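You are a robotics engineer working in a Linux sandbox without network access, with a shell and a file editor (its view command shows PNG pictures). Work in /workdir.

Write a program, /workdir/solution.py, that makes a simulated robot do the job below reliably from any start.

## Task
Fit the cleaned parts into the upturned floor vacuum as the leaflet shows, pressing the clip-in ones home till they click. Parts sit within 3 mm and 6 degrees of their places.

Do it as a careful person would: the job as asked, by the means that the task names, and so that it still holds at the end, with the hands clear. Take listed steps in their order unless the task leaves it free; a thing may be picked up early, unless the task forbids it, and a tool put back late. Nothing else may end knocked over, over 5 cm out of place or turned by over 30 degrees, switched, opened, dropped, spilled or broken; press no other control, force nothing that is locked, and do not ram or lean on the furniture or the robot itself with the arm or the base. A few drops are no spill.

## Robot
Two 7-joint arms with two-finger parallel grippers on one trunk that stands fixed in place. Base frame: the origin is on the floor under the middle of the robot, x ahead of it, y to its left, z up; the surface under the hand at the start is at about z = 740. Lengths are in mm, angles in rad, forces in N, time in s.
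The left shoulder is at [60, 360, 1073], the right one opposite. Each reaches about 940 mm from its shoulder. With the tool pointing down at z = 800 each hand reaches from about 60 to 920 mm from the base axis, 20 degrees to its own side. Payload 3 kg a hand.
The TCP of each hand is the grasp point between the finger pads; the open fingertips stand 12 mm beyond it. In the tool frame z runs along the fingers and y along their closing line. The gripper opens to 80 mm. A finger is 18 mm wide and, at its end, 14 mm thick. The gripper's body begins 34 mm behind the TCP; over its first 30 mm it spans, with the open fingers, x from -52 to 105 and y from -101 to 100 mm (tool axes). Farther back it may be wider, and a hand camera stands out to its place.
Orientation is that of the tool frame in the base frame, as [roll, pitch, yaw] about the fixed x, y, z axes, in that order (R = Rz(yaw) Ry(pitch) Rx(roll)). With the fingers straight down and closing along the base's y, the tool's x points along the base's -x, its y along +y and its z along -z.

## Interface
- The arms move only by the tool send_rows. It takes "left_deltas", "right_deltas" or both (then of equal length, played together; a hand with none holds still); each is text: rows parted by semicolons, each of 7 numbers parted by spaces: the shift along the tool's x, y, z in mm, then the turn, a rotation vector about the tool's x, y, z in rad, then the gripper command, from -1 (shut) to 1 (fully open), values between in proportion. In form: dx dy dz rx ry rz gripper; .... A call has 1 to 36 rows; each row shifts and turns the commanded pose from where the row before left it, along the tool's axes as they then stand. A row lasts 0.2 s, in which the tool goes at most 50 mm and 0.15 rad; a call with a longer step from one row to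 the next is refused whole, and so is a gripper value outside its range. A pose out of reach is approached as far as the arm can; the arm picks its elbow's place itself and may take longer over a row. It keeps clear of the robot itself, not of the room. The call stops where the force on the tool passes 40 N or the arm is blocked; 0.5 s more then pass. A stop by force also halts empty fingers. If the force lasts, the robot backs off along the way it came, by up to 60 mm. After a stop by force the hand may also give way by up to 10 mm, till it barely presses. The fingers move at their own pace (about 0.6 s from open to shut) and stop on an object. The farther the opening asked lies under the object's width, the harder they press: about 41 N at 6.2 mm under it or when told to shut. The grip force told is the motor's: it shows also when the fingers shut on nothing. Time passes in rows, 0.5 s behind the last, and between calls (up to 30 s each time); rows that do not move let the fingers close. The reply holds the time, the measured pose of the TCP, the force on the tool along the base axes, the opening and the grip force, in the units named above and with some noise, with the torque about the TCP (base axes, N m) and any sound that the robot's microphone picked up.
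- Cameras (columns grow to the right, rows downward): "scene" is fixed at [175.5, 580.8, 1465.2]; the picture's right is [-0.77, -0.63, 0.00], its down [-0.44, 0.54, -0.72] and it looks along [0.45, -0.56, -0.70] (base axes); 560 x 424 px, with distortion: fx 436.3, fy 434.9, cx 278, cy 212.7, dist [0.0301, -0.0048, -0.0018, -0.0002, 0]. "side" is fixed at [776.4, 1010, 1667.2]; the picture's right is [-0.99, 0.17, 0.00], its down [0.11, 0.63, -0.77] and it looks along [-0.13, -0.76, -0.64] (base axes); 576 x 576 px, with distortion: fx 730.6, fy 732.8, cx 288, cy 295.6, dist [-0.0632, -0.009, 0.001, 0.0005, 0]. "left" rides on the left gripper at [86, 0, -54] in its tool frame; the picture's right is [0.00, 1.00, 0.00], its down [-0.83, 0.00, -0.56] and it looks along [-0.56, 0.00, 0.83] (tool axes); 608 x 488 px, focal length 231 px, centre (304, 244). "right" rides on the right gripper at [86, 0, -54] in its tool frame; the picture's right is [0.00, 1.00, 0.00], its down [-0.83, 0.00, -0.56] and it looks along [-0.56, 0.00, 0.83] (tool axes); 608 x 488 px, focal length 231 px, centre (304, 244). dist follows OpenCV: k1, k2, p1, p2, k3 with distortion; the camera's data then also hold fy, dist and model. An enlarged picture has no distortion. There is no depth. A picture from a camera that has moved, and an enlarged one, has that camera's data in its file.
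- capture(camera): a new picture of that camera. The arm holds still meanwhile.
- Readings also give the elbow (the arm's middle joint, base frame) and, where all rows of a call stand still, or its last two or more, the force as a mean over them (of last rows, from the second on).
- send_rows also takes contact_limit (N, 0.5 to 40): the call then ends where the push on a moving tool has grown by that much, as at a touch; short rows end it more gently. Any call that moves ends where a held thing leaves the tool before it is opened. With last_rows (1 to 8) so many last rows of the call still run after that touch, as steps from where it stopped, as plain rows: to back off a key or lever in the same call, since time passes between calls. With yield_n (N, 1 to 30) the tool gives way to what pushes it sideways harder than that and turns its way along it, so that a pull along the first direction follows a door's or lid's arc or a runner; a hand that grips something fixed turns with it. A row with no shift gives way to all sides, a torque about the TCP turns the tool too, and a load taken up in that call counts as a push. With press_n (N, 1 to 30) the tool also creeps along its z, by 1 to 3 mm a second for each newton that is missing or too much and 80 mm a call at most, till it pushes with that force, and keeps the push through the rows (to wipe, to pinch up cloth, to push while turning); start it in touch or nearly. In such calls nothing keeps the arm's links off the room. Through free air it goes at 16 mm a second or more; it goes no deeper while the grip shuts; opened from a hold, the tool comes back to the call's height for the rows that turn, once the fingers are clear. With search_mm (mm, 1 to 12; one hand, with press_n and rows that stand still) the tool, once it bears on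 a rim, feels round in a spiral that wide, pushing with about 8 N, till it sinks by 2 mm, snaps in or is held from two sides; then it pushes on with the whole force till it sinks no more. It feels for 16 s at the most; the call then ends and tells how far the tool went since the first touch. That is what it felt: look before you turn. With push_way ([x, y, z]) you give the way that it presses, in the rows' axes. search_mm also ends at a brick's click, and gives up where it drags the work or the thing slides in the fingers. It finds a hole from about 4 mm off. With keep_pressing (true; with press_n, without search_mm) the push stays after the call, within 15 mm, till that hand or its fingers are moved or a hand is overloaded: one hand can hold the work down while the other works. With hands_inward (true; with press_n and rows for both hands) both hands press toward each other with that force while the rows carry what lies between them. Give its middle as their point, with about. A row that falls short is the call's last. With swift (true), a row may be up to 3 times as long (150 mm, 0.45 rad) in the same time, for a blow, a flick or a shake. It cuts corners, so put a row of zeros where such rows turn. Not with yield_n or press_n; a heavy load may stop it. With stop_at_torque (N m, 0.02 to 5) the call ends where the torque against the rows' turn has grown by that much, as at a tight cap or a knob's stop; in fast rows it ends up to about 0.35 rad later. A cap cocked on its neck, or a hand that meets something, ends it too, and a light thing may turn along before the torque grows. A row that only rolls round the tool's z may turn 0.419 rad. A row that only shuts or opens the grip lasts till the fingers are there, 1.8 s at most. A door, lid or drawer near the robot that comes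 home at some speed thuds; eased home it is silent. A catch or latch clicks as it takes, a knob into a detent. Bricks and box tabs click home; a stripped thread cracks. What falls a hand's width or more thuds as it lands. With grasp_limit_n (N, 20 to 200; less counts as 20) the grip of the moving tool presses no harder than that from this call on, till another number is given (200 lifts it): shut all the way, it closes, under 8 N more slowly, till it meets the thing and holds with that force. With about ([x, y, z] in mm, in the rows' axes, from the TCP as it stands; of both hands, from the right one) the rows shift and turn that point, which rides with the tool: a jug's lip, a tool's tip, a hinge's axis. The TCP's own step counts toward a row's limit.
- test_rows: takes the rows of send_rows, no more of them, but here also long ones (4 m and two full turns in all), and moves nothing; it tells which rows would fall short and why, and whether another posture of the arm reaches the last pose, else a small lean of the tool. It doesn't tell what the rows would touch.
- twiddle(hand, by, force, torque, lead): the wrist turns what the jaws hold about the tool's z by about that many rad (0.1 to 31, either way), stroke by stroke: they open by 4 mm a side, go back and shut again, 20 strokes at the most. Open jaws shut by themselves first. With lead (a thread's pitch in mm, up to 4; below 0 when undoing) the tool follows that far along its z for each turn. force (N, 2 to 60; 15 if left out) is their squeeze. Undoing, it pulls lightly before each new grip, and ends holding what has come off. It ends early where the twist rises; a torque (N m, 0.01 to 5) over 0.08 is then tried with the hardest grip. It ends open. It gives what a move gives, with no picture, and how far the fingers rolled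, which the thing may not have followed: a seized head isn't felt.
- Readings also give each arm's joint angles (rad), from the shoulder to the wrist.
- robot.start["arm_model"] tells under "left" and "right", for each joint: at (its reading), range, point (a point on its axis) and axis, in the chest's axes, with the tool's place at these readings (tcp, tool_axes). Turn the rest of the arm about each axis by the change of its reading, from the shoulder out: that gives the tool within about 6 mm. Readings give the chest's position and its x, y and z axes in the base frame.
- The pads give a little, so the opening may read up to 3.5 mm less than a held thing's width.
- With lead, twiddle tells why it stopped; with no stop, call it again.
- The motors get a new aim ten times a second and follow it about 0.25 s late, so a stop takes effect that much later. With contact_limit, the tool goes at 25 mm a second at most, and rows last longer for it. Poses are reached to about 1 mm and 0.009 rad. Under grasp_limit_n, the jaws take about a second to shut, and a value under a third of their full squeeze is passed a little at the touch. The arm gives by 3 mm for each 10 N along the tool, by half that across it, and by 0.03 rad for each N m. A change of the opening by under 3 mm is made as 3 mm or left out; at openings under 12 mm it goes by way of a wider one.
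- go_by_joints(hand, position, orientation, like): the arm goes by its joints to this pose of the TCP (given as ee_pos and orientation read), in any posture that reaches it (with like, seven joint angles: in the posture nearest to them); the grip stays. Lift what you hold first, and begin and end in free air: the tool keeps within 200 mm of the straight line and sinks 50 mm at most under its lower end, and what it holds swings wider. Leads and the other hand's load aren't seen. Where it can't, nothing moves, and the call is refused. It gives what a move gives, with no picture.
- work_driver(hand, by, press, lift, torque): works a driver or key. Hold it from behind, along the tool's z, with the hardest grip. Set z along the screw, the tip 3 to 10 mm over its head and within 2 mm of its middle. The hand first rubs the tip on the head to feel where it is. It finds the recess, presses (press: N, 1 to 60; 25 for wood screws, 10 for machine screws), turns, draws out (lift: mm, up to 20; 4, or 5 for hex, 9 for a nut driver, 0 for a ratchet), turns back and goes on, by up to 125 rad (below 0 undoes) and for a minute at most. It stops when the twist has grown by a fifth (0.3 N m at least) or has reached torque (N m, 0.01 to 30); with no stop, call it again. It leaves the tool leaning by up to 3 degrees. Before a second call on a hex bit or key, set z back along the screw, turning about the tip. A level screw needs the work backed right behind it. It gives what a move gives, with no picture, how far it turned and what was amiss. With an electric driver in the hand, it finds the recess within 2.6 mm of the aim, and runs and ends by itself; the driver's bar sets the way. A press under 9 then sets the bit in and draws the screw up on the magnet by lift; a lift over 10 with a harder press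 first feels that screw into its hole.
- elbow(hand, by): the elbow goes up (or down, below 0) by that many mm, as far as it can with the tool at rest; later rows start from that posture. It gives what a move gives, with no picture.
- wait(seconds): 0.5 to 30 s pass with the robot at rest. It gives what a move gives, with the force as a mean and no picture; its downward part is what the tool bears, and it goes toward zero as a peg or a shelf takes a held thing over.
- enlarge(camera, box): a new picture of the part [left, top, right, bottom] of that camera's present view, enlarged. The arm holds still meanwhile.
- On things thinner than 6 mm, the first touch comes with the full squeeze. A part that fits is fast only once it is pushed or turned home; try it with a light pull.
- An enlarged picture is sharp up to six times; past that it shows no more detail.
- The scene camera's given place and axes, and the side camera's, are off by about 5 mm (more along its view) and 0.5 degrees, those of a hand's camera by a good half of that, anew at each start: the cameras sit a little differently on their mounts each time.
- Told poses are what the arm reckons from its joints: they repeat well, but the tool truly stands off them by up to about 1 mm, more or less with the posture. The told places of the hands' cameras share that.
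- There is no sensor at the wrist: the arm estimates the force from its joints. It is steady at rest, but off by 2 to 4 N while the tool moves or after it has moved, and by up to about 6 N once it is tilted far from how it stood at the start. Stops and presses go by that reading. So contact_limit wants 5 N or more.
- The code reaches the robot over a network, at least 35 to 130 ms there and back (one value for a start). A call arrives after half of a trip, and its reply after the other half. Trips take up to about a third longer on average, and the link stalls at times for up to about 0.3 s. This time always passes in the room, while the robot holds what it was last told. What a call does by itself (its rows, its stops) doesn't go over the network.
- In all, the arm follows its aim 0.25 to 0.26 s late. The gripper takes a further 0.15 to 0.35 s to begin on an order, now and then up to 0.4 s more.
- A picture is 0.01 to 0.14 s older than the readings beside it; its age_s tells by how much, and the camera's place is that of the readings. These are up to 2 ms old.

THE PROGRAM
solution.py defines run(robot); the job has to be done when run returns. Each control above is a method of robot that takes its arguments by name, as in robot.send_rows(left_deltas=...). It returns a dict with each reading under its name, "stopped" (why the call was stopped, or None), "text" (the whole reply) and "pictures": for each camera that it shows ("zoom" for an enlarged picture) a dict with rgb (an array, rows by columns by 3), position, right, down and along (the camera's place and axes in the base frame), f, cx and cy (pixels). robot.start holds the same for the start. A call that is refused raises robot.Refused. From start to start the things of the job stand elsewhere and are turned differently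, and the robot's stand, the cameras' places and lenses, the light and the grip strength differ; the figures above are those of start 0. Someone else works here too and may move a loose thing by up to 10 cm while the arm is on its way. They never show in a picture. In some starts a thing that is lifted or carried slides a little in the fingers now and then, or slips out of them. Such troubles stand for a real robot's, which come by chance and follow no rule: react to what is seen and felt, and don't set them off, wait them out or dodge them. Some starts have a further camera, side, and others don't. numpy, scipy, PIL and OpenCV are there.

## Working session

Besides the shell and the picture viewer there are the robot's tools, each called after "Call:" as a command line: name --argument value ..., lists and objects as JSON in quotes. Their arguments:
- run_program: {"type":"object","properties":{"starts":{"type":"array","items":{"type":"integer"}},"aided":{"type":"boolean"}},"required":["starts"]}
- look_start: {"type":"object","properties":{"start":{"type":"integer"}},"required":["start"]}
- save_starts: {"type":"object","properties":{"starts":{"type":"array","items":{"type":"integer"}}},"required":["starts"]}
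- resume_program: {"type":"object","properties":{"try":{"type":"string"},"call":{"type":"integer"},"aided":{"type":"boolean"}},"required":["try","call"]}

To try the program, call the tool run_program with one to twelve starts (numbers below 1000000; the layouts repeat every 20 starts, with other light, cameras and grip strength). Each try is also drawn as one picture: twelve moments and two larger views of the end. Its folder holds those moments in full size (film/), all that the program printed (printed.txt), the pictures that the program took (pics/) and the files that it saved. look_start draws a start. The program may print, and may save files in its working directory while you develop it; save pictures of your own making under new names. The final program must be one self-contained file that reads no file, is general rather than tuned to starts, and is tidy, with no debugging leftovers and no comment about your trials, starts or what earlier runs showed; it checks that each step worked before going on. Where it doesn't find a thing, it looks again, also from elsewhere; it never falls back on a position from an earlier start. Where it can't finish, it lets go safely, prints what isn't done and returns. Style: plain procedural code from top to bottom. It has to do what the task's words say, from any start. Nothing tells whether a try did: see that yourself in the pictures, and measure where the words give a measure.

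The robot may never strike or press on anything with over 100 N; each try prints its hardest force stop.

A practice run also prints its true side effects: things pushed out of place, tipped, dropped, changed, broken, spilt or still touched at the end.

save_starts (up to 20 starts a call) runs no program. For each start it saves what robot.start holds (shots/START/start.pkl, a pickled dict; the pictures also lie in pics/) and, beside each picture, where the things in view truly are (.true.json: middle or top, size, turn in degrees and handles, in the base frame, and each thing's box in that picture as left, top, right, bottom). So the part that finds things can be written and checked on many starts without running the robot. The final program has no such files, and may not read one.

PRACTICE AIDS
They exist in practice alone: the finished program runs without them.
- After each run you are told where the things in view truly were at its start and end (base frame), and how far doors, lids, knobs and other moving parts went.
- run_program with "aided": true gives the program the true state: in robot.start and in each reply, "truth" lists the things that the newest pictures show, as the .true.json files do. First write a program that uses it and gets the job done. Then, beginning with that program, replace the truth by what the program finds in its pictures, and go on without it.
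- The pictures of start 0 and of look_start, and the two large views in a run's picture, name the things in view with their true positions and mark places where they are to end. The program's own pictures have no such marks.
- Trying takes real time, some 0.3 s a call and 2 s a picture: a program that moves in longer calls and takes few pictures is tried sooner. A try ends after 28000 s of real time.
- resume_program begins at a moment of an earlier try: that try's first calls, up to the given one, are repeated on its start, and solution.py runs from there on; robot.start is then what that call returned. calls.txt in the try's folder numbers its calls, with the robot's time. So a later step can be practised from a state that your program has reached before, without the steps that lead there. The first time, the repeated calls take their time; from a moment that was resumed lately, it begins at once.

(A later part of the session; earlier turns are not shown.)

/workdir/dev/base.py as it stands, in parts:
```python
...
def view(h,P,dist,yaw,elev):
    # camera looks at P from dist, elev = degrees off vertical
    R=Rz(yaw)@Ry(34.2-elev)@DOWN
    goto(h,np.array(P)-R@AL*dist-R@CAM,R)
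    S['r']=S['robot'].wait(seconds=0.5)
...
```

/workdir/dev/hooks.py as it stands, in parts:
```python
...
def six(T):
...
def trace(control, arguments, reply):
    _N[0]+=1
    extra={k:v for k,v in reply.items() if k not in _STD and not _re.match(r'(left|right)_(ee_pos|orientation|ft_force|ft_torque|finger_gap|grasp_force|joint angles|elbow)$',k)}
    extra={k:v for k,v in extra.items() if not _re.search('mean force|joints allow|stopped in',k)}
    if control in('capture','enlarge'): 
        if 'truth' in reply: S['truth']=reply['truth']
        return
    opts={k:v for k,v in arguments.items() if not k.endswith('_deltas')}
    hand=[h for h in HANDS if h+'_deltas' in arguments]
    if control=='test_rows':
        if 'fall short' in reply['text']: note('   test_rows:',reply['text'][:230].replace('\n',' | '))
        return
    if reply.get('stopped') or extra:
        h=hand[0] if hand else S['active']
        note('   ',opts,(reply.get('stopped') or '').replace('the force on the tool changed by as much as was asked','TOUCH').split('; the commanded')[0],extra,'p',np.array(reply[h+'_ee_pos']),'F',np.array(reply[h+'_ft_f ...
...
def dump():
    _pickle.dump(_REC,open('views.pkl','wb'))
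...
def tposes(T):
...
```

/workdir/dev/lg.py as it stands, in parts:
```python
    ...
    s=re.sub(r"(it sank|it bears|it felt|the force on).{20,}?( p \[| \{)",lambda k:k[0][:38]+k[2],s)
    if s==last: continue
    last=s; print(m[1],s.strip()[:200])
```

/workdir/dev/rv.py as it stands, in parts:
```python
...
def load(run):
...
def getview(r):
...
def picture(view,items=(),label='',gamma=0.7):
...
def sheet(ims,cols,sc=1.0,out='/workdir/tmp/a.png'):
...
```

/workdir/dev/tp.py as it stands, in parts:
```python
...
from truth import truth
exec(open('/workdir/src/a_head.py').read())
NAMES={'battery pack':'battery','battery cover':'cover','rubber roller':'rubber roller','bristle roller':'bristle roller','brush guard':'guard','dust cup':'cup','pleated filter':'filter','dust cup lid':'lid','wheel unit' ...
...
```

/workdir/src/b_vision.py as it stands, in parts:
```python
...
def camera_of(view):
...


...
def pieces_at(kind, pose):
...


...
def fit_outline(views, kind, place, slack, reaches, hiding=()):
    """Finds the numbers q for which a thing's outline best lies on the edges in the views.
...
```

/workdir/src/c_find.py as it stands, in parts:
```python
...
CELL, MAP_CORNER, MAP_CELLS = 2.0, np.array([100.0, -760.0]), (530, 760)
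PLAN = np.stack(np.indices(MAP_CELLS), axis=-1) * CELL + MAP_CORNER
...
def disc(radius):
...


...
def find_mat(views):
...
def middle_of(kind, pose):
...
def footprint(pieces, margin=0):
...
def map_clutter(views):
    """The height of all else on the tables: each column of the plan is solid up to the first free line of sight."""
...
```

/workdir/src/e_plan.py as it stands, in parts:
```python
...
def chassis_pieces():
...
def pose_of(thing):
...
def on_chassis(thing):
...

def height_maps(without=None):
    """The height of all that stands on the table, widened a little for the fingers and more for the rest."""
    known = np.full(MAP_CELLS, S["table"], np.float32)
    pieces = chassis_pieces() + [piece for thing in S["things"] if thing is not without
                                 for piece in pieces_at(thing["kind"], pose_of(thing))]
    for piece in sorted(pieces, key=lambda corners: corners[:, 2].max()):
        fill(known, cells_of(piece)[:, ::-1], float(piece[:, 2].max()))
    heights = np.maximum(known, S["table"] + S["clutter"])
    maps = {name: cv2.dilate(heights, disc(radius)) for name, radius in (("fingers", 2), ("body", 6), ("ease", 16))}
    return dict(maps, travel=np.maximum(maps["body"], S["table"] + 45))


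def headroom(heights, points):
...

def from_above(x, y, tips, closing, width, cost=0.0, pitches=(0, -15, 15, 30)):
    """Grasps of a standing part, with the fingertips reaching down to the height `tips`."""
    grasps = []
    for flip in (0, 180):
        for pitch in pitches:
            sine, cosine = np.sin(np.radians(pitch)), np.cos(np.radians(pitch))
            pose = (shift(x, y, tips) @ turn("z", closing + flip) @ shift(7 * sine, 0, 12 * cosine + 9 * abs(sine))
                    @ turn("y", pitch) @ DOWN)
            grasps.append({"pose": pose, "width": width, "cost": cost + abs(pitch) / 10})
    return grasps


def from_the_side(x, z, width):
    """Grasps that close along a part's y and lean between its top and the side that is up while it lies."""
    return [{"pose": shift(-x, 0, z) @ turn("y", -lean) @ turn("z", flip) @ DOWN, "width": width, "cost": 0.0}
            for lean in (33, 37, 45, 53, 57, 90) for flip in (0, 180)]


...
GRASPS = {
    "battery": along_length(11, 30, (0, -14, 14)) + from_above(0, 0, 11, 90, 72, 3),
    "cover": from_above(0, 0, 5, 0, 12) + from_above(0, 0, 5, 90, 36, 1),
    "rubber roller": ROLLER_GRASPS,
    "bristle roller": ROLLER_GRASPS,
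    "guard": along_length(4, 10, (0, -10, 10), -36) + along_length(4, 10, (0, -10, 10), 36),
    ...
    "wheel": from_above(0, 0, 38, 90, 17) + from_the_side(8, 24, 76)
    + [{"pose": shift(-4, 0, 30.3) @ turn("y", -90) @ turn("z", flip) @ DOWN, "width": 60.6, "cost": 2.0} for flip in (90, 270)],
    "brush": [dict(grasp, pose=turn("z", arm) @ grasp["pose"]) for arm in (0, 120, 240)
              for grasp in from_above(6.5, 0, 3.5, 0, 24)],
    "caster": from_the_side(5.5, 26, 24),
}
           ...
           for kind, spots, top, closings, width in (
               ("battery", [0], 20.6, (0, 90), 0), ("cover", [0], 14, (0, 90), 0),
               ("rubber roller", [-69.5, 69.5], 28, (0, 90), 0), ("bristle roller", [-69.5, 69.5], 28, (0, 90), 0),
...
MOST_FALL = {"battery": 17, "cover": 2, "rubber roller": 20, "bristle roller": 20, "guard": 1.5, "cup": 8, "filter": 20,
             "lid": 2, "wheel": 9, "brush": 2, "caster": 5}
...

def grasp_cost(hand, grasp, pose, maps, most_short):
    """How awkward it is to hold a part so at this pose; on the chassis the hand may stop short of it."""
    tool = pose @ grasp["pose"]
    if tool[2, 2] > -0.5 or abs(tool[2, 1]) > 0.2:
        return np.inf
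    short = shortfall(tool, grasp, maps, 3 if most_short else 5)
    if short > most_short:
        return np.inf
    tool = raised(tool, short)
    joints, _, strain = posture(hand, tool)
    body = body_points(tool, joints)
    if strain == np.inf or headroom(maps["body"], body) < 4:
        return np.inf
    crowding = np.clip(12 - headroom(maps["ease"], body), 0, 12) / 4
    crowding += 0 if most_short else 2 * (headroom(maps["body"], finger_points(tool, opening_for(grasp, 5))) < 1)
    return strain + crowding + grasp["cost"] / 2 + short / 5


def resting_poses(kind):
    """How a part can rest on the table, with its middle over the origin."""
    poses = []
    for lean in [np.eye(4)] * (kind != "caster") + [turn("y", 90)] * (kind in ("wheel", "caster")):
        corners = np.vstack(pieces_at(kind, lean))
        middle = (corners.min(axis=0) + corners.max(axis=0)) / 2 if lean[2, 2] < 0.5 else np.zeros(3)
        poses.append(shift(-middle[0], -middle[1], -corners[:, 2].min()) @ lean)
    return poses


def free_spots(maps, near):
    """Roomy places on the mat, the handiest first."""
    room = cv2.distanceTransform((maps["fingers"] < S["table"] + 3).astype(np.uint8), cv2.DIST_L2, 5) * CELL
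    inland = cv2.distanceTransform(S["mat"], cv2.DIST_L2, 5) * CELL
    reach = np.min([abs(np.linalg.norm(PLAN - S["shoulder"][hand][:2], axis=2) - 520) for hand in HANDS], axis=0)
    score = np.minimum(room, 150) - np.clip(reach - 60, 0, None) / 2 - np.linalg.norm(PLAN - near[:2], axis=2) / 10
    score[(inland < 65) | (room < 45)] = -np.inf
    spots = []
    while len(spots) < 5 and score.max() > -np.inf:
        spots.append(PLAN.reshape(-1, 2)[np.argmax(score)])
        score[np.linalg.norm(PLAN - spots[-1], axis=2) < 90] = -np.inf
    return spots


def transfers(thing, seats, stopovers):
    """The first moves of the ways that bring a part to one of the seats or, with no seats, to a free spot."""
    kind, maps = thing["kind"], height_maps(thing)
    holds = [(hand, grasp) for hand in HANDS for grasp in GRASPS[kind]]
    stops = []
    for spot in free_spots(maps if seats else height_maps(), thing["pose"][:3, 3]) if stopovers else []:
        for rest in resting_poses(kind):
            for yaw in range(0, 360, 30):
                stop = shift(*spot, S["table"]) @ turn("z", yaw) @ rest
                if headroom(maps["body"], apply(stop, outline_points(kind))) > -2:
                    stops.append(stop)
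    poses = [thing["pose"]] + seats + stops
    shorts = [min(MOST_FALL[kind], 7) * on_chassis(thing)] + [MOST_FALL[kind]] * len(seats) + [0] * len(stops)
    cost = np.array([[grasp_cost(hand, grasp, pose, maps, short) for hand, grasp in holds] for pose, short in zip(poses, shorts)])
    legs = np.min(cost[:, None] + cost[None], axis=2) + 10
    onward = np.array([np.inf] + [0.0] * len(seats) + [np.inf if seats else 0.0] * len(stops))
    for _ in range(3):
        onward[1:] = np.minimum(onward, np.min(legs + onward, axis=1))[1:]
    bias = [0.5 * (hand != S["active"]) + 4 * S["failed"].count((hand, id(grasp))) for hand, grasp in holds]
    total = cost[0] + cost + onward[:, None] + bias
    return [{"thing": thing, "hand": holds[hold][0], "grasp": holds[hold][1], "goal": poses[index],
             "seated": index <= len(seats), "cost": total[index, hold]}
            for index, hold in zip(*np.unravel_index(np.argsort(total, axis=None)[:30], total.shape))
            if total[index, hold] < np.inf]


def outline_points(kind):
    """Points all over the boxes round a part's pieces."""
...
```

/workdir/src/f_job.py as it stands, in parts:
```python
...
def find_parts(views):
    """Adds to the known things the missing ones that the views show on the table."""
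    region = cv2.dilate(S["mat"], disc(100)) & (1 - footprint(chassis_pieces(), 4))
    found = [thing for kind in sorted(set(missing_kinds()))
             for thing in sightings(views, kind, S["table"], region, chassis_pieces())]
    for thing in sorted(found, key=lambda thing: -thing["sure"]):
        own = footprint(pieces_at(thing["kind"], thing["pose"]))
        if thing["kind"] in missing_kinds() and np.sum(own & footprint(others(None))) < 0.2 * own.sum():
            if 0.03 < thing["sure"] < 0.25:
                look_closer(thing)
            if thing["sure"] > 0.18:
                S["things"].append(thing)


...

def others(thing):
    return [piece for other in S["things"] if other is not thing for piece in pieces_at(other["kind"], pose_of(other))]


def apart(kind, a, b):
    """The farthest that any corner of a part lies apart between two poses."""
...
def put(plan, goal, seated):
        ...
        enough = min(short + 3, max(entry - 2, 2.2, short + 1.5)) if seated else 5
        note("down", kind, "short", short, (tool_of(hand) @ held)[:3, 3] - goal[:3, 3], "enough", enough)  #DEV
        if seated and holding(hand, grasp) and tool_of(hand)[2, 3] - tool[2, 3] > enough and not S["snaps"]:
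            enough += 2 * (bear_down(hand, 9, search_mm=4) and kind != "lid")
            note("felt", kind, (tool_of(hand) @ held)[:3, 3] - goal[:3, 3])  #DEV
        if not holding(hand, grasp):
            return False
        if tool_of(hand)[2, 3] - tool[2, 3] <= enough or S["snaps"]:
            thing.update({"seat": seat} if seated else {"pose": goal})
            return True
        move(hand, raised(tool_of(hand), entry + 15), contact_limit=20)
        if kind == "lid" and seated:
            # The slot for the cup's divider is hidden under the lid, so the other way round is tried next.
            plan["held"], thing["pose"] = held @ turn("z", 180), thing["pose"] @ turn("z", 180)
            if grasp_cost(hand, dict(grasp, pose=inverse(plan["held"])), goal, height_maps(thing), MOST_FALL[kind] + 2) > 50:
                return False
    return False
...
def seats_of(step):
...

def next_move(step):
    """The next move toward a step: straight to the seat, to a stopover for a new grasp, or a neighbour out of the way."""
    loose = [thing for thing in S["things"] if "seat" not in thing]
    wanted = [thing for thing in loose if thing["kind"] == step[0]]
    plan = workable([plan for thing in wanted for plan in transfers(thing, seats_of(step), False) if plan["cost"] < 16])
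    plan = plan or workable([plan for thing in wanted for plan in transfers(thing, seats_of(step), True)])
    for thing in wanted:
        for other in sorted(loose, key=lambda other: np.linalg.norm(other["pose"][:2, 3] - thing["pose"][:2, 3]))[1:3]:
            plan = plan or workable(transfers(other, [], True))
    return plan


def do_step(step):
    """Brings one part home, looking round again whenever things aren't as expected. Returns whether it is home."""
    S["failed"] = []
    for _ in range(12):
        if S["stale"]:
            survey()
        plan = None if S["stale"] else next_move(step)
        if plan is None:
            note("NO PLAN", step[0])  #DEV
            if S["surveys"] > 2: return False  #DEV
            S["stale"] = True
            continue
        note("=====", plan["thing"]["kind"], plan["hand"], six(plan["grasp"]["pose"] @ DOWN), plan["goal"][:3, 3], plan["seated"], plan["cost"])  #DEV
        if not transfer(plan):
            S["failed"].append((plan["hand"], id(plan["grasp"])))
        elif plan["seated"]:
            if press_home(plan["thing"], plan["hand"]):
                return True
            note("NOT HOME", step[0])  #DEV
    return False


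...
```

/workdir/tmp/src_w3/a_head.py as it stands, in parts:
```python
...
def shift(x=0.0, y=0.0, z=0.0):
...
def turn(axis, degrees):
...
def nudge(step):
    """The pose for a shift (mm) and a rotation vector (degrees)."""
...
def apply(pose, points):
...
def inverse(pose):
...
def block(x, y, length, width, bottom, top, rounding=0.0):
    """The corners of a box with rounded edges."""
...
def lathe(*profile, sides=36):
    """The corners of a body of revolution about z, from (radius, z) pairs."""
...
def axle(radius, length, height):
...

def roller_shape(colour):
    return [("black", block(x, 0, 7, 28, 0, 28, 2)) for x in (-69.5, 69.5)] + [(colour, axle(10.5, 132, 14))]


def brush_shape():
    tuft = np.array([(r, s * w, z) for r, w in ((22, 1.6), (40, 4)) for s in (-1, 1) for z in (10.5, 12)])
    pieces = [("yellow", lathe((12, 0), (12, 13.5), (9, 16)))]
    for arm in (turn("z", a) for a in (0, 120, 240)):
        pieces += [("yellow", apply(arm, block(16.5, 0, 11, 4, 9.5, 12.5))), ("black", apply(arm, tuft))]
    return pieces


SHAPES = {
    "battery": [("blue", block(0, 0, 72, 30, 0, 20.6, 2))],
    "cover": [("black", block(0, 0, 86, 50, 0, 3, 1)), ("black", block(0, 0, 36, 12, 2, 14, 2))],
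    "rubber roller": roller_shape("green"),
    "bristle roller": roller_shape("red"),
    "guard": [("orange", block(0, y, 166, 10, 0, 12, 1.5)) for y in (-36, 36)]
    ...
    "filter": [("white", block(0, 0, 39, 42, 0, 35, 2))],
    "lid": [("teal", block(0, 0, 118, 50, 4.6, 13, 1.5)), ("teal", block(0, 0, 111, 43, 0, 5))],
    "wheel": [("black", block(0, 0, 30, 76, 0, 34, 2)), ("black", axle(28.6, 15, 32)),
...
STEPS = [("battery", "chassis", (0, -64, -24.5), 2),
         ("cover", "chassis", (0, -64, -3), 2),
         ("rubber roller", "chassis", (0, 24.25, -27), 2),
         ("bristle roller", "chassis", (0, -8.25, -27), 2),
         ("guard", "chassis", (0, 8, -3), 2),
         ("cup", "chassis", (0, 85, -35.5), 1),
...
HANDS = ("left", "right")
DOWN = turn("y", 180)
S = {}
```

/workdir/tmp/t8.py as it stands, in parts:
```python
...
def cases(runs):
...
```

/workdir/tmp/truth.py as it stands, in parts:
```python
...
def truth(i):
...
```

```bash
cd /workdir && sed -i "s/mean force|joints allow|stopped in/mean force|joints allow|stopped in|stops so far/" dev/hooks.py && sed -i 's/    if s==last: continue/    if s==last or ("stops so far" in s and not re.search("TOUCH|snap|limit at|left the|sank|passed",s)): continue/' dev/lg.py && cat > tmp/t14.py <<'EOF'
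exec(open('/workdir/tmp/t8.py').read().split("if __name__")[0])
ims=[]
for run,kind,held,r0,r1 in cases(sys.argv[2:]):
    if kind!=sys.argv[1]: continue
    v=getview(r1)
    def fit(h,slack,reaches):
        q,s,w=fit_outline([v],kind,lambda q,view:(view['tool']@nudge(q)@h,camera_of(view)),slack,reaches); return nudge(q)@h,s,w
    h0,s0,w0=fit(held,[.35,1.5,.35,.3,.4,.4],(3,2,1.2)); h1,s1,w1=fit(held,[4,1.5,4,.3,5,.4],(7,5,3,2,1.2))
    print(run,r1['call'],round(s0,2),round(s1,2),six(h1@inverse(held)).round(1))
    ims.append(picture(v,[(kind,v['tool']@h0,(0,0,255)),(kind,v['tool']@h1,(0,255,255))],run[-2:]))
sheet(ims[:4],2,1.2)
EOF
python3 tmp/t14.py "rubber roller" 017_start70 016_start41 017_start66
```

```text
017_start70 148 0.28 0.54 [ 2.1 -0.3 -3.8  0.   0.8  0.1]
017_start70 235 0.87 0.95 [ 0.8  0.1 -2.1  0.  -0.9 -0.1]
016_start41 151 0.39 0.52 [-1.2  0.7 -0.  -0.  -0.   0.1]
017_start66 154 0.83 0.86 [ 0.8 -0.3 -2.7  0.  -0.5 -0.1]
```

View /workdir/tmp/a.png

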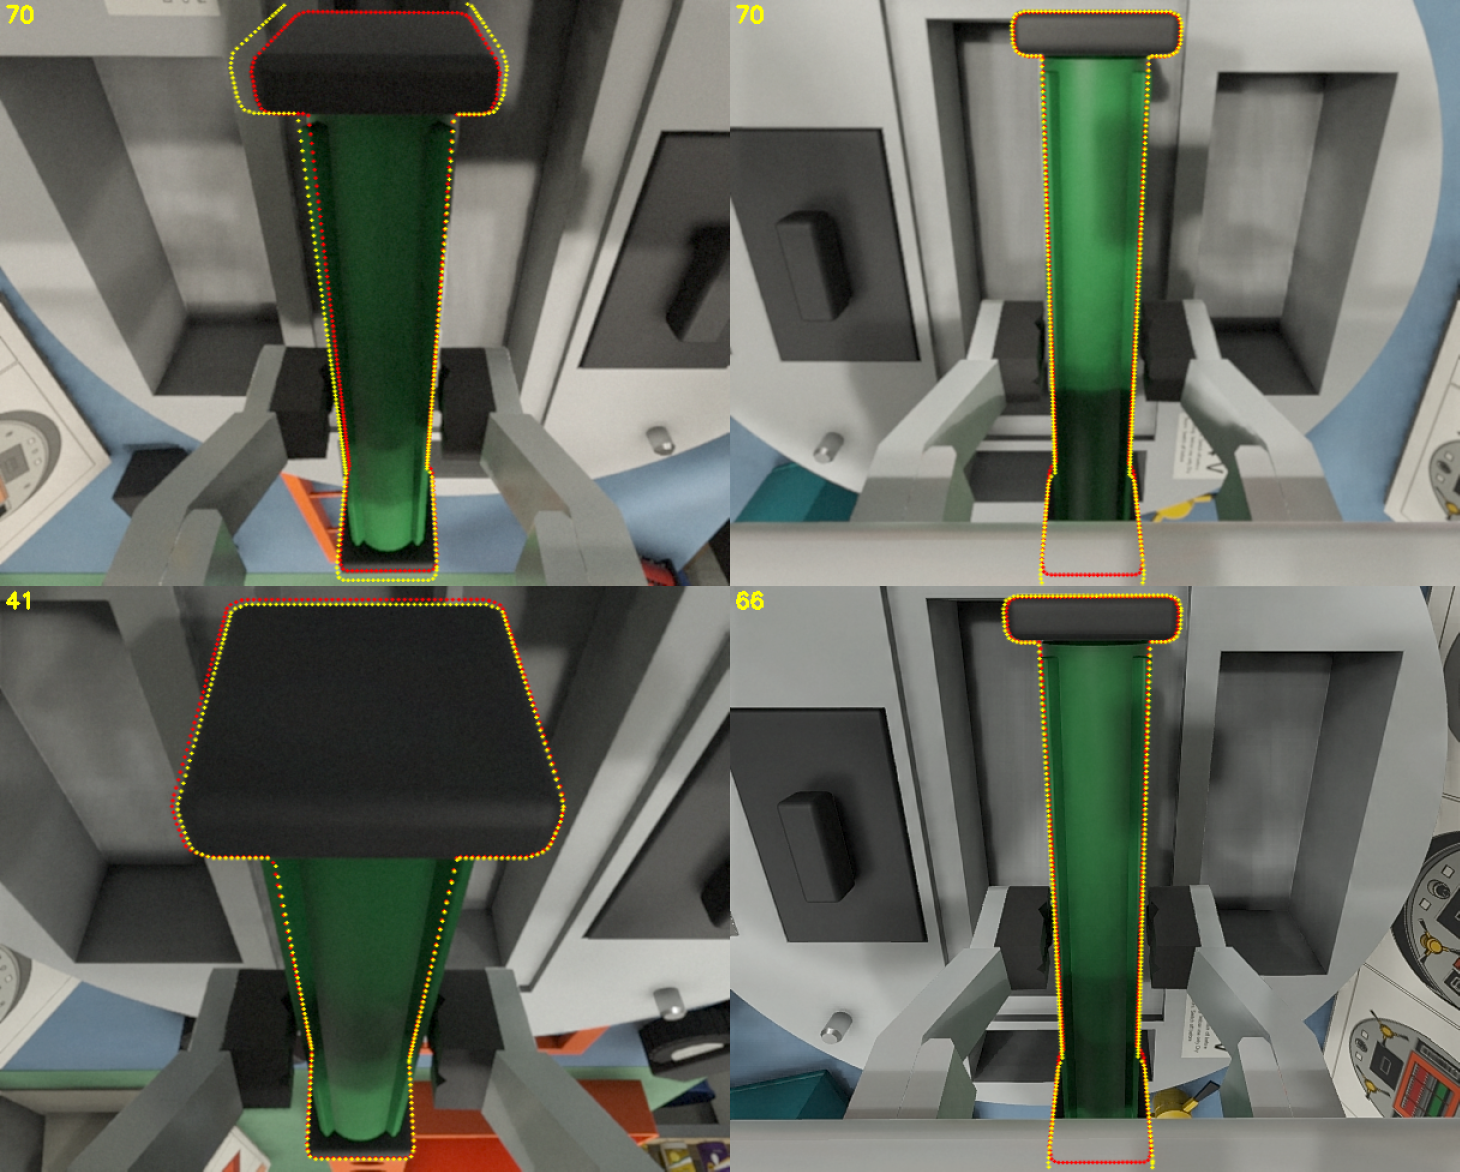

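```bash
cd /workdir && cat > tmp/t14.py <<'EOF'
exec(open('/workdir/tmp/t8.py').read().split("if __name__")[0])
ims=[]
for spec in sys.argv[1:]:
  run,n=spec.split(':')
  for run,kind,held,r0,r1 in cases([run]):
    if r1['call']!=int(n): continue
    v=getview(r1)
    def fit(h,slack,reaches):
        q,s,w=fit_outline([v],kind,lambda q,view:(view['tool']@nudge(q)@h,camera_of(view)),slack,reaches); return nudge(q)@h,s,w
    h0,s0,w0=fit(held,[.35,1.5,.35,.3,.4,.4],(3,2,1.2)); h1,s1,w1=fit(held,[4,1.5,4,.3,5,.4],(7,5,3,2,1.2))
    print(run,r1['call'],kind,round(s0,2),round(s1,2),six(h1@inverse(held)).round(1))
    ims.append(picture(v,[(kind,v['tool']@h0,(0,0,255))],run[-2:]))
sheet(ims[:6],3,0.9)
EOF
python3 tmp/t14.py 016_start41:188 016_start41:290 016_start41:385 016_start41:559 016_start41:632 016_start41:320
```

```text
016_start41 188 bristle roller 0.54 0.44 [ 0.1  0.5  1.5  0.   3.6 -0.1]
016_start41 290 filter 0.98 0.98 [-0.1  0.2 -0.5 -0.   0.2  0. ]
016_start41 385 wheel 0.42 0.41 [-0.1 -0.3  0.3  0.  -0.1 -0. ]
016_start41 559 brush 0.51 0.91 [ 0.6  0.6  0.8  0.  -1.5 -0. ]
016_start41 632 brush 0.44 0.92 [ 1.1  0.1  1.6 -0.  -1.5  0.1]
016_start41 320 lid 0.78 0.96 [-0.  -0.2  0.5 -0.   0.5  0.1]
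```

View /workdir/tmp/a.png

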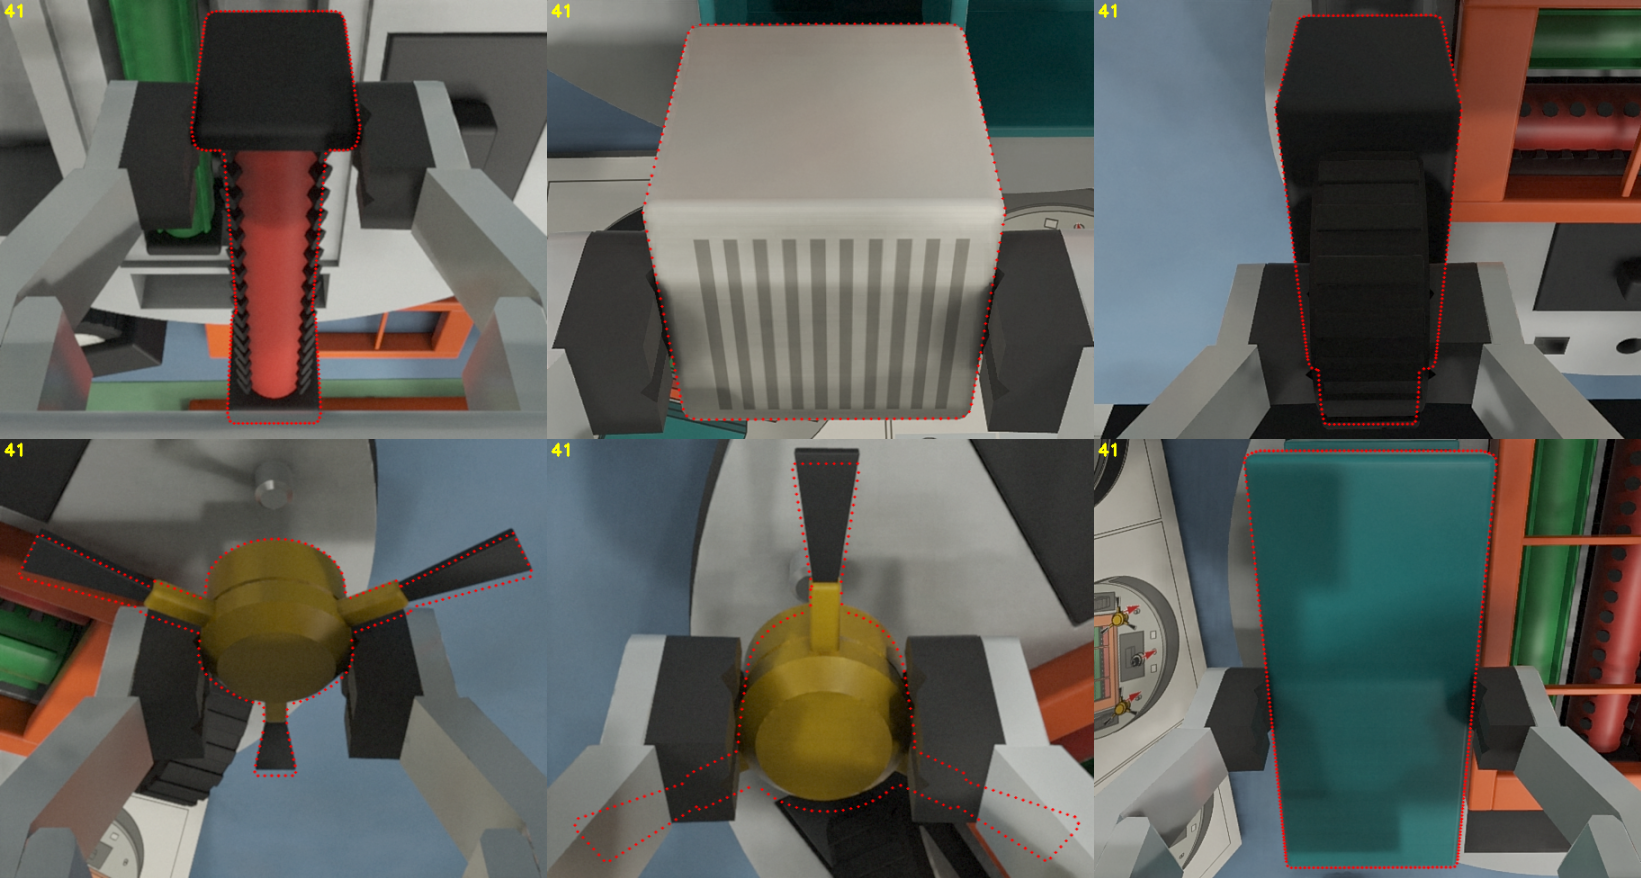

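```bash
cd /workdir && cat > tmp/t15.py <<'EOF'
exec(open('/workdir/tmp/t8.py').read().split("if __name__")[0])
import itertools
kind=sys.argv[1]
C=[]
for run,k,held,r0,r1 in cases(['016_start41','017_start66','017_start70','017_start73','017_start78','012_start58','012_start41','010_start0']):
    if k==kind and sum(c[0]==run for c in C)<3:
        v=getview(r1); cam=camera_of(v); C.append((run,v,held,cam))
def score(detail=False):
    o=[]
    for run,v,held,cam in C:
        r=[fit_outline([v],kind,lambda q,view:(view['tool']@nudge(q)@held,cam),sl,re) for sl,re in (([.35,1.5,.35,.3,.4,.4],(3,2,1.2)),([4,1.5,4,.3,5,.4],(7,5,3,2,1.2)))]
        o.append([r[0][1],r[1][1],*r[1][0][[0,2,4]],S['grown']])
    o=np.array(o)
    return f'n{len(o)} still {o[:,0].mean():.2f} slid {o[:,1].mean():.2f} mean {o[:,2:].mean(axis=0).round(2)} rms {np.sqrt((o[:,2:5]**2).mean(axis=0)).round(2)}'
S['offset']=dict.fromkeys(HANDS,np.eye(4))
_c=camera_of
CAM={id(v):cam for _,v,_,cam in C}
camera_of=lambda v:CAM[id(v)]
if kind=='brush':
    def shape(z,zt,R,top):
        tuft = np.array([(r, s * w, zz) for r, w in ((22, 1.6), (R, 4)) for s in (-1, 1) for zz in (zt-.75, zt+.75)])
        pieces = [("yellow", lathe((12, 0), (12, top-2.5), (9, top)))]
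        for arm in (turn("z", a) for a in (0, 120, 240)):
            pieces += [("yellow", apply(arm, block(16.5, 0, 11, 4, z-1.5, z+1.5))), ("black", apply(arm, tuft))]
        return pieces
    P=[(11,11.25,40,16),(10,10,40,16),(9.5,9.5,40,16),(9,9,40,16),(9.5,9.5,39,16),(9.5,9.5,40,15.5),(10,9,40,16)]
if kind=='rubber roller':
    def shape(w,L): return roller_shape('green')+[('green',block(0,0,L,w,14-w/2,14+w/2,1))]*(w>0)
    P=[(0,0),(19,126),(20,126),(21,126),(22,126)]
if kind=='bristle roller':
    def shape(w,L): return roller_shape('red')[:2]+[('red',axle(L,132,14))]+[('black',block(0,y*(w/2-2),124,4,14-w/2,14+w/2,1)) for y in (-1,1)]*(w>0)
    P=[(0,10.5),(20,10.5),(21,10.5),(22,10.5),(23,10.5)]
if kind=='battery':
    def shape(h,r): return [("blue", block(0, 0, 72, 30, 0, h, r))]
    P=[(20.6,2),(21,2),(21.5,2),(21,1.5),(21,1),(22,2)]
if kind=='cover':
    def shape(h,t): return [("black", block(0, 0, 86, 50, 0, t, 1)), ("black", block(0, 0, 36, 12, 2, h, 2))]
    P=[(14,3),(14,3.5),(14,4),(15,4),(14,5)]
if kind=='lid':
    def shape(h,r): return [("teal", block(0, 0, 118, 50, 4.6, h, r)), ("teal", block(0, 0, 111, 43, 0, 5))]
    P=[(13,1.5),(12.5,1.5),(12,1.5),(13,2.5)]
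for p in P:
    SHAPES[kind]=shape(*p); print(kind,p,score(),flush=True)
EOF
export OMP_NUM_THREADS=1; (for k in brush battery lid; do python3 tmp/t15.py $k; done > tmp/o1.txt 2>&1 & for k in "rubber roller" "bristle roller" cover; do python3 tmp/t15.py "$k"; done > tmp/o2.txt 2>&1; wait); cat tmp/o1.txt tmp/o2.txt
```

```text
brush (11, 11.25, 40, 16) n13 still 0.65 slid 0.89 mean [-0.15  0.13 -1.52 -0.06] rms [1.02 0.68 1.56]
brush (10, 10, 40, 16) n13 still 0.77 slid 0.93 mean [-0.29 -0.27  0.01 -0.04] rms [1.16 0.78 0.25]
brush (9.5, 9.5, 40, 16) n13 still 0.65 slid 0.89 mean [-0.35 -0.46  0.58 -0.02] rms [1.21 0.95 0.76]
brush (9, 9, 40, 16) n13 still 0.53 slid 0.86 mean [-0.5  -0.51  1.38 -0.01] rms [1.29 1.06 1.82]
brush (9.5, 9.5, 39, 16) n13 still 0.62 slid 0.88 mean [ 0.87 -1.32 -0.36 -0.04] rms [1.92 1.92 0.74]
brush (9.5, 9.5, 40, 15.5) n13 still 0.68 slid 0.92 mean [-0.11 -0.74  0.47 -0.01] rms [1.05 1.05 0.64]
brush (10, 9, 40, 16) n13 still 0.56 slid 0.88 mean [-0.55 -0.35  1.66  0.01] rms [1.27 0.89 2.  ]
battery (20.6, 2) n8 still 0.74 slid 0.97 mean [ 0.61 -0.82 -0.36  0.03] rms [1.26 0.99 1.01]
battery (21, 2) n8 still 0.83 slid 0.98 mean [ 0.45 -0.52 -0.18  0.01] rms [1.2  0.75 0.66]
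battery (21.5, 2) n8 still 0.85 slid 0.98 mean [ 0.22 -0.12  0.09 -0.01] rms [1.2  0.55 0.45]
battery (21, 1.5) n8 still 0.79 slid 0.98 mean [-0.06 -0.1  -0.1  -0.01] rms [1.14 0.55 0.55]
battery (21, 1) n8 still 0.80 slid 0.98 mean [-0.58  0.32 -0.05 -0.03] rms [1.29 0.64 0.59]
battery (22, 2) n8 still 0.86 slid 0.98 mean [ 0.    0.26  0.31 -0.03] rms [1.2  0.61 0.86]
lid (13, 1.5) n5 still 0.81 slid 0.94 mean [ 0.1   0.38  0.   -0.02] rms [0.8  0.55 0.33]
lid (12.5, 1.5) n5 still 0.79 slid 0.94 mean [ 0.25 -0.08 -0.   -0.02] rms [0.83 0.44 0.34]
lid (12, 1.5) n5 still 0.77 slid 0.93 mean [ 0.82 -0.44 -0.01 -0.01] rms [1.34 0.71 0.35]
lid (13, 2.5) n5 still 0.83 slid 0.94 mean [ 0.64 -0.41  0.08  0.  ] rms [0.88 0.58 0.33]
rubber roller (0, 0) n8 still 0.72 slid 0.81 mean [ 0.64 -2.31 -0.25  0.13] rms [1.17 2.68 1.02]
rubber roller (19, 126) n8 still 0.76 slid 0.82 mean [ 0.36 -1.41 -0.32  0.06] rms [0.76 1.6  0.69]
rubber roller (20, 126) n8 still 0.83 slid 0.83 mean [-0.08  0.08  0.25 -0.07] rms [0.53 0.41 0.4 ]
rubber roller (21, 126) n8 still 0.76 slid 0.78 mean [-0.58  2.34  0.54 -0.16] rms [1.04 2.62 1.16]
rubber roller (22, 126) n8 still 0.51 slid 0.71 mean [-0.95  4.24 -0.25 -0.24] rms [1.71 4.83 1.11]
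bristle roller (0, 10.5) n6 still 0.50 slid 0.52 mean [-0.18  0.47  0.66 -0.04] rms [0.86 0.91 1.88]
bristle roller (20, 10.5) n6 still 0.55 slid 0.61 mean [ 0.01 -1.03 -0.51  0.01] rms [0.41 1.15 0.75]
bristle roller (21, 10.5) n6 still 0.56 slid 0.62 mean [-0.03 -0.59  0.22 -0.02] rms [0.53 0.92 0.61]
bristle roller (22, 10.5) n6 still 0.55 slid 0.62 mean [-0.2   0.44  0.71 -0.06] rms [1.14 0.77 1.54]
bristle roller (23, 10.5) n6 still 0.49 slid 0.55 mean [ 0.14  1.84  1.47 -0.08] rms [0.98 2.2  2.42]
cover (14, 3) n8 still 0.77 slid 0.86 mean [ 0.35 -1.28 -0.03  0.04] rms [0.67 1.32 0.62]
cover (14, 3.5) n8 still 0.78 slid 0.85 mean [ 0.29 -0.87 -0.09  0.02] rms [0.9  0.94 0.41]
cover (14, 4) n8 still 0.80 slid 0.86 mean [-0.07 -0.37  0.14  0.01] rms [0.59 0.5  0.46]
cover (15, 4) n8 still 0.80 slid 0.86 mean [-0.07 -0.37  0.14  0.01] rms [0.59 0.5  0.46]
cover (14, 5) n8 still 0.80 slid 0.85 mean [-0.33  0.46  0.15 -0.02] rms [0.88 0.65 0.24]
```

```bash
cd /workdir && python3 - <<'EOF'
def sub(path, a, b):
    t=open(path).read(); assert t.count(a)==1,(path,a,t.count(a)); open(path,'w').write(t.replace(a,b))
a='src/a_head.py'; e='src/e_plan.py'; f='src/f_job.py'
sub(a,'''def roller_shape(colour):
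    return [("black", block(x, 0, 7, 28, 0, 28, 2)) for x in (-69.5, 69.5)] + [(colour, axle(10.5, 132, 14))]
''','''def roller_shape(colour, *fins):
    return [("black", block(x, 0, 7, 28, 0, 28, 2)) for x in (-69.5, 69.5)] + [*fins, (colour, axle(10.5, 132, 14))]
''')
sub(a,'for z in (10.5, 12)])','for z in (9.3, 10.7)])')
sub(a,'block(16.5, 0, 11, 4, 9.5, 12.5)','block(16.5, 0, 11, 4, 8.5, 11.5)')
sub(a,'block(0, 0, 72, 30, 0, 20.6, 2)','block(0, 0, 72, 30, 0, 21, 1.6)')
sub(a,'block(0, 0, 86, 50, 0, 3, 1)','block(0, 0, 86, 50, 0, 4, 1)')
sub(a,'roller_shape("green"),','roller_shape("green", ("green", block(0, 0, 126, 20, 4, 24, 1))),')
sub(a,'roller_shape("red"),','roller_shape("red", *[("black", block(0, y, 124, 4, 3.5, 24.4, 1)) for y in (-8.5, 8.5)]),')
sub(a,'4.6, 13, 1.5','4.6, 12.8, 1.6')
sub(e,'from_above(0, 0, 5, 0, 12) + from_above(0, 0, 5, 90, 36, 1)','from_above(0, 0, 5.8, 0, 12) + from_above(0, 0, 5.8, 90, 36, 1)')
sub(e,'("battery", [0], 20.6,','("battery", [0], 21,')
t=open(e).read()
i=t.index('def resting_poses'); j=t.index('def free_spots'); rp=t[i:j]; t=t[:i]+t[j:]
t=t.replace('def from_above(',rp+'def from_above(')
open(e,'w').write(t)
sub(e,'''for lean in (33, 37, 45, 53, 57, 90) for flip in (0, 180)]
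''','''for lean in (33, 37, 45, 53, 57) for flip in (0, 180)]


def while_lying(kind, grasps):
    return [dict(grasp, pose=inverse(resting_poses(kind)[-1]) @ grasp["pose"]) for grasp in grasps]
''')
sub(e,'''    + [{"pose": shift(-4, 0, 30.3) @ turn("y", -90) @ turn("z", flip) @ DOWN, "width": 60.6, "cost": 2.0} for flip in (90, 270)],''',
'''    + while_lying("wheel", from_above(-10, 0, 12, 0, 76) + from_above(-10, 0, 21, 0, 76, 6) + from_above(0, 0, 12, 90, 60.6, 2)),''')
sub(e,'''"caster": from_the_side(5.5, 26, 24),''','''"caster": from_the_side(5.5, 26, 24) + while_lying("caster", from_above(4, 0, 5, 0, 24)),''')
sub(e,'''def height_maps(without=None):
    """The height of all that stands on the table, widened a little for the fingers and more for the rest."""
    known = np.full(MAP_CELLS, S["table"], np.float32)
    pieces = chassis_pieces() + [piece for thing in S["things"] if thing is not without
                                 for piece in pieces_at(thing["kind"], pose_of(thing))]
    for piece in sorted(pieces, key=lambda corners: corners[:, 2].max()):''','''def others(*left_out):
    return [piece for thing in S["things"] if not any(thing is other for other in left_out)
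            for piece in pieces_at(thing["kind"], pose_of(thing))]


def height_maps(*left_out, added=()):
    """The height of all that stands on the table, widened a little for the fingers and more for the rest."""
    known = np.full(MAP_CELLS, S["table"], np.float32)
    for piece in sorted([*chassis_pieces(), *others(*left_out), *added], key=lambda corners: corners[:, 2].max()):''')
sub(f,'''def others(thing):
    return [piece for other in S["things"] if other is not thing for piece in pieces_at(other["kind"], pose_of(other))]


''','')
sub(f,'footprint(others(None))','footprint(others())')
sub(e,'''def free_spots(maps, near):''','''def most_short(thing):
    return min(MOST_FALL[thing["kind"]], 7) * on_chassis(thing)


def ease_of_taking(thing, maps):
    return min(grasp_cost(hand, grasp, thing["pose"], maps, most_short(thing)) for hand in HANDS for grasp in GRASPS[thing["kind"]])


def free_spots(maps, near):''')
sub(e,'shorts = [min(MOST_FALL[kind], 7) * on_chassis(thing)] +','shorts = [most_short(thing)] +')
t=open(e).read()
t=t.replace('def grasp_cost(hand, grasp, pose, maps, most_short):','def grasp_cost(hand, grasp, pose, maps, allowance):').replace('3 if most_short else 5','3 if allowance else 5').replace('short > most_short:','short > allowance:').replace('0 if most_short else 2','0 if allowance else 2')
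open(e,'w').write(t)
t=open(f).read()
i=t.index('def next_move('); j=t.index('def do_step(')
t=t[:i]+'''def rescue(loose):
    """A move that takes a part away from the chassis while the parts still to be fitted don't hem it in yet."""
    fitted = [piece for kind, base, place, _ in STEPS for piece in
              pieces_at(kind, S["chassis"] @ shift(*(STEPS[5][2] if base == "cup" else (0, 0, 0))) @ shift(*place))]
    maps = height_maps(*loose, added=fitted)
    for thing in loose:
        if not thing.get("shifted") and not on_chassis(thing) and ease_of_taking(thing, maps) > 9:
            plan = workable(transfers(thing, [], True))
            if plan:
                return plan
    return None


def make_room(thing, loose):
    """A move that takes away a neighbour that keeps the hand from a part."""
    near = sorted((other for other in loose if other is not thing),
                  key=lambda other: np.linalg.norm(other["pose"][:2, 3] - thing["pose"][:2, 3]))[:4]
    for group in [[other] for other in near] + [near]:
        if ease_of_taking(thing, height_maps(thing, *group)) < ease_of_taking(thing, height_maps(thing)) - 3:
            for other in group:
                plan = None if other.get("shifted", 0) > 1 else workable(transfers(other, [], True))
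                if plan:
                    return plan
    return None


def next_move(step):
    """The next move toward a step: straight to the seat, to a stopover for a new grasp, or a neighbour out of the way."""
    loose = [thing for thing in S["things"] if "seat" not in thing]
    wanted = [thing for thing in loose if thing["kind"] == step[0]]
    plan = rescue([thing for thing in loose if thing["kind"] != step[0] or len(wanted) > 1])
    plan = plan or workable([plan for thing in wanted for plan in transfers(thing, seats_of(step), False) if plan["cost"] < 16])
    plan = plan or workable([plan for thing in wanted for plan in transfers(thing, seats_of(step), True)])
    for thing in wanted:
        plan = plan or make_room(thing, loose)
    return plan


'''+t[j:]
t=t.replace('''thing.update({"seat": seat} if seated else {"pose": goal})''','''thing.update({"seat": seat} if seated else {"pose": goal, "shifted": thing.get("shifted", 0) + 1})''')
open(f,'w').write(t)
EOF
cat > dev/sim.py <<'EOF'
# offline planning over recorded surveys:  sim.py layout... [rand N]
exec(open('/workdir/dev/rv.py').read())
import os,time,re
note=lambda *a:None
def scene(lay):
    f=f'/workdir/tmp/scene{lay}.pkl'
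    if not os.path.exists(f):
        runs=[d for d in sorted(_g.glob('/workdir/runs/*_start*')) if int(d.split('start')[1])%20==lay and os.path.exists(d+'/views.pkl') and d.split('/')[-1][:3] in('011','012') or d.split('/')[-1][:3]>='016' and int(d.split('start')[1])%20==lay and os.path.exists(d+'/views.pkl')]
        if not runs: return False
        R=load(runs[0].split('/')[-1])[:12]; views=[getview(r) for r in R]
        S['offset']=dict.fromkeys(HANDS,np.eye(4)); S['mount']=dict.fromkeys(HANDS,np.eye(4)); S.update(table=740.,things=[]); S['mat']=find_mat(views)
        T=tposes(truth(lay)); ch=[p for k,p in T if k=='chassis'][0]; S['chassis']=ch
        for h in HANDS:
            q,_,_=fit_outline([v for v in views if v['hand']==h],'chassis',lambda q,v:(ch,v['told']@nudge(q)),[3,3,3,.4,.4,.4],(7,5,3,2)); S['mount'][h]=nudge(q)
        S['things']=[{'kind':k,'pose':p} for k,p in T if k!='chassis']; S['clutter']=map_clutter(views)
        pickle.dump({k:S[k] for k in ('table','mat','chassis','things','clutter','shoulder')},open(f,'wb'))
    S.update(pickle.load(open(f,'rb'))); S.update(active='left',failed=[],opening=dict.fromkeys(HANDS,40.)); return True
def workable(plans):
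    return min(plans,key=lambda p:p['cost']) if plans else None
def shuffle(rng):
    loose=S['things']; S['things']=[]
    for t in sorted(loose,key=lambda t:-footprint(pieces_at(t['kind'],t['pose'])).sum()):
        maps=height_maps()
        for _ in range(200):
            p=shift(*rng.uniform(-70,70,2))@t['pose']; c=middle_of(t['kind'],p)*[1,1,0]; p=shift(*c)@turn('z',rng.uniform(0,360))@shift(*-c)@p
            pts=apply(p,outline_points(t['kind']))
            if headroom(maps['body'],pts)>-2 and headroom(-cv2.dilate(S['mat'],disc(4)).astype(float),pts*[1,1,0])>0.5: t['pose']=p; break
        S['things'].append(t)
def simulate():
    out=[]
    for step in STEPS:
        for n in range(10):
            plan=next_move(step)
            if plan is None: return out+['NO PLAN '+step[0]]
            t=plan['thing']; S['active']=plan['hand']
            if plan['seated']:
                t['seat']=inverse(S['chassis'])@plan['goal']
                if plan['cost']>13: out.append(f"{t['kind'][:4]}={plan['cost']:.0f}")
                break
            t.update(pose=plan['goal'],shifted=t.get('shifted',0)+1); out.append(f"{t['kind'][:4]}{'' if t['kind']==step[0] else '@'+step[0][:4]}>{plan['cost']:.0f}")
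        else: return out+['LOOP']
    return out
if __name__=='__main__':
  for a in sys.argv[1:]:
    lay,_,seed=a.partition(':'); t0=time.time()
    if not scene(int(lay)): continue
    if seed: shuffle(np.random.default_rng(int(seed)))
    print(a,' '.join(simulate()),f'({time.time()-t0:.0f}s)',flush=True)
EOF
export OMP_NUM_THREADS=1; (python3 dev/sim.py 18 6 0 1 2 16 > tmp/o1.txt 2>&1 & python3 dev/sim.py 13 10 11 17 19 > tmp/o2.txt 2>&1; wait); cat tmp/o1.txt tmp/o2.txt
```

```text
18 whee>13 whee>27 whee>13 NO PLAN brush (48s)
6 whee>25 whee>13 whee>33 whee>13 (29s)
0 rubb@batt>12 whee>15 whee>23 whee>13 (22s)
1 bris@batt>10 whee>14 whee>23 whee>13 NO PLAN brush (38s)
2 NO PLAN wheel (27s)
16 whee>26 whee>13 cast>11 (10s)
13 whee>13 whee>29 whee>13 (22s)
10 lid@cup>9 whee>14 whee>23 whee>13 cast>18 (24s)
11 whee>25 whee>13 whee>26 whee>13 (29s)
17 NO PLAN battery (7s)
19 whee>14 whee>23 whee>13 (20s)
```

```bash
cd /workdir && cat > dev/simv.py <<'EOF'
# picture of the state where planning stops: simv.py layout[:seed]...
exec(open('/workdir/dev/sim.py').read().split("if __name__")[0])
ims=[]
for a in sys.argv[1:]:
    lay,_,seed=a.partition(':'); scene(int(lay))
    if seed: shuffle(np.random.default_rng(int(seed)))
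    o=simulate(); H=height_maps()['fingers']-S['table']
    im=cv2.applyColorMap(np.clip(H*1.5,0,255).astype(np.uint8),cv2.COLORMAP_JET); im[H<1]=np.where(S['mat'][H<1,None]>0,60,20)
    for t in S['things']:
        if 'seat' not in t:
            c,_=cv2.findContours(footprint(pieces_at(t['kind'],t['pose'])),cv2.RETR_LIST,cv2.CHAIN_APPROX_NONE); cv2.drawContours(im,c,-1,(255,255,255) if t['kind'] in o[-1] else (255,0,255),1)
            if t['kind'] in o[-1]:
                m=height_maps(t); free={k:np.full(MAP_CELLS,740.,np.float32) for k in m}
                print(a,t['kind'],t['pose'][:3,3].round(),'ease',ease_of_taking(t,m),'free',ease_of_taking(t,free),'fingers only',ease_of_taking(t,dict(free,fingers=m['fingers'])),'body only',ease_of_taking(t,dict(free,body=m['body'])))
    im=np.ascontiguousarray(im[::-1,::-1][60:480,80:680]); cv2.putText(im,a,(4,20),0,.7,(255,255,255),2); ims.append(im)
sheet(ims,2,1.2)
EOF
python3 dev/simv.py 18 1 2 17
```

```text
18 brush [ 867. -176.  740.] ease inf free 3.2798672725725746 fingers only 3.2798672725725746 body only inf
1 brush [628. -25. 740.] ease inf free 0.0 fingers only 0.0 body only inf
2 wheel [727. 501. 755.] ease inf free 0.0 fingers only 0.0 body only inf
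17 battery [ 674. -374.  741.] ease inf free 0.0439653923156932 fingers only 1.5439653923156929 body only inf
```

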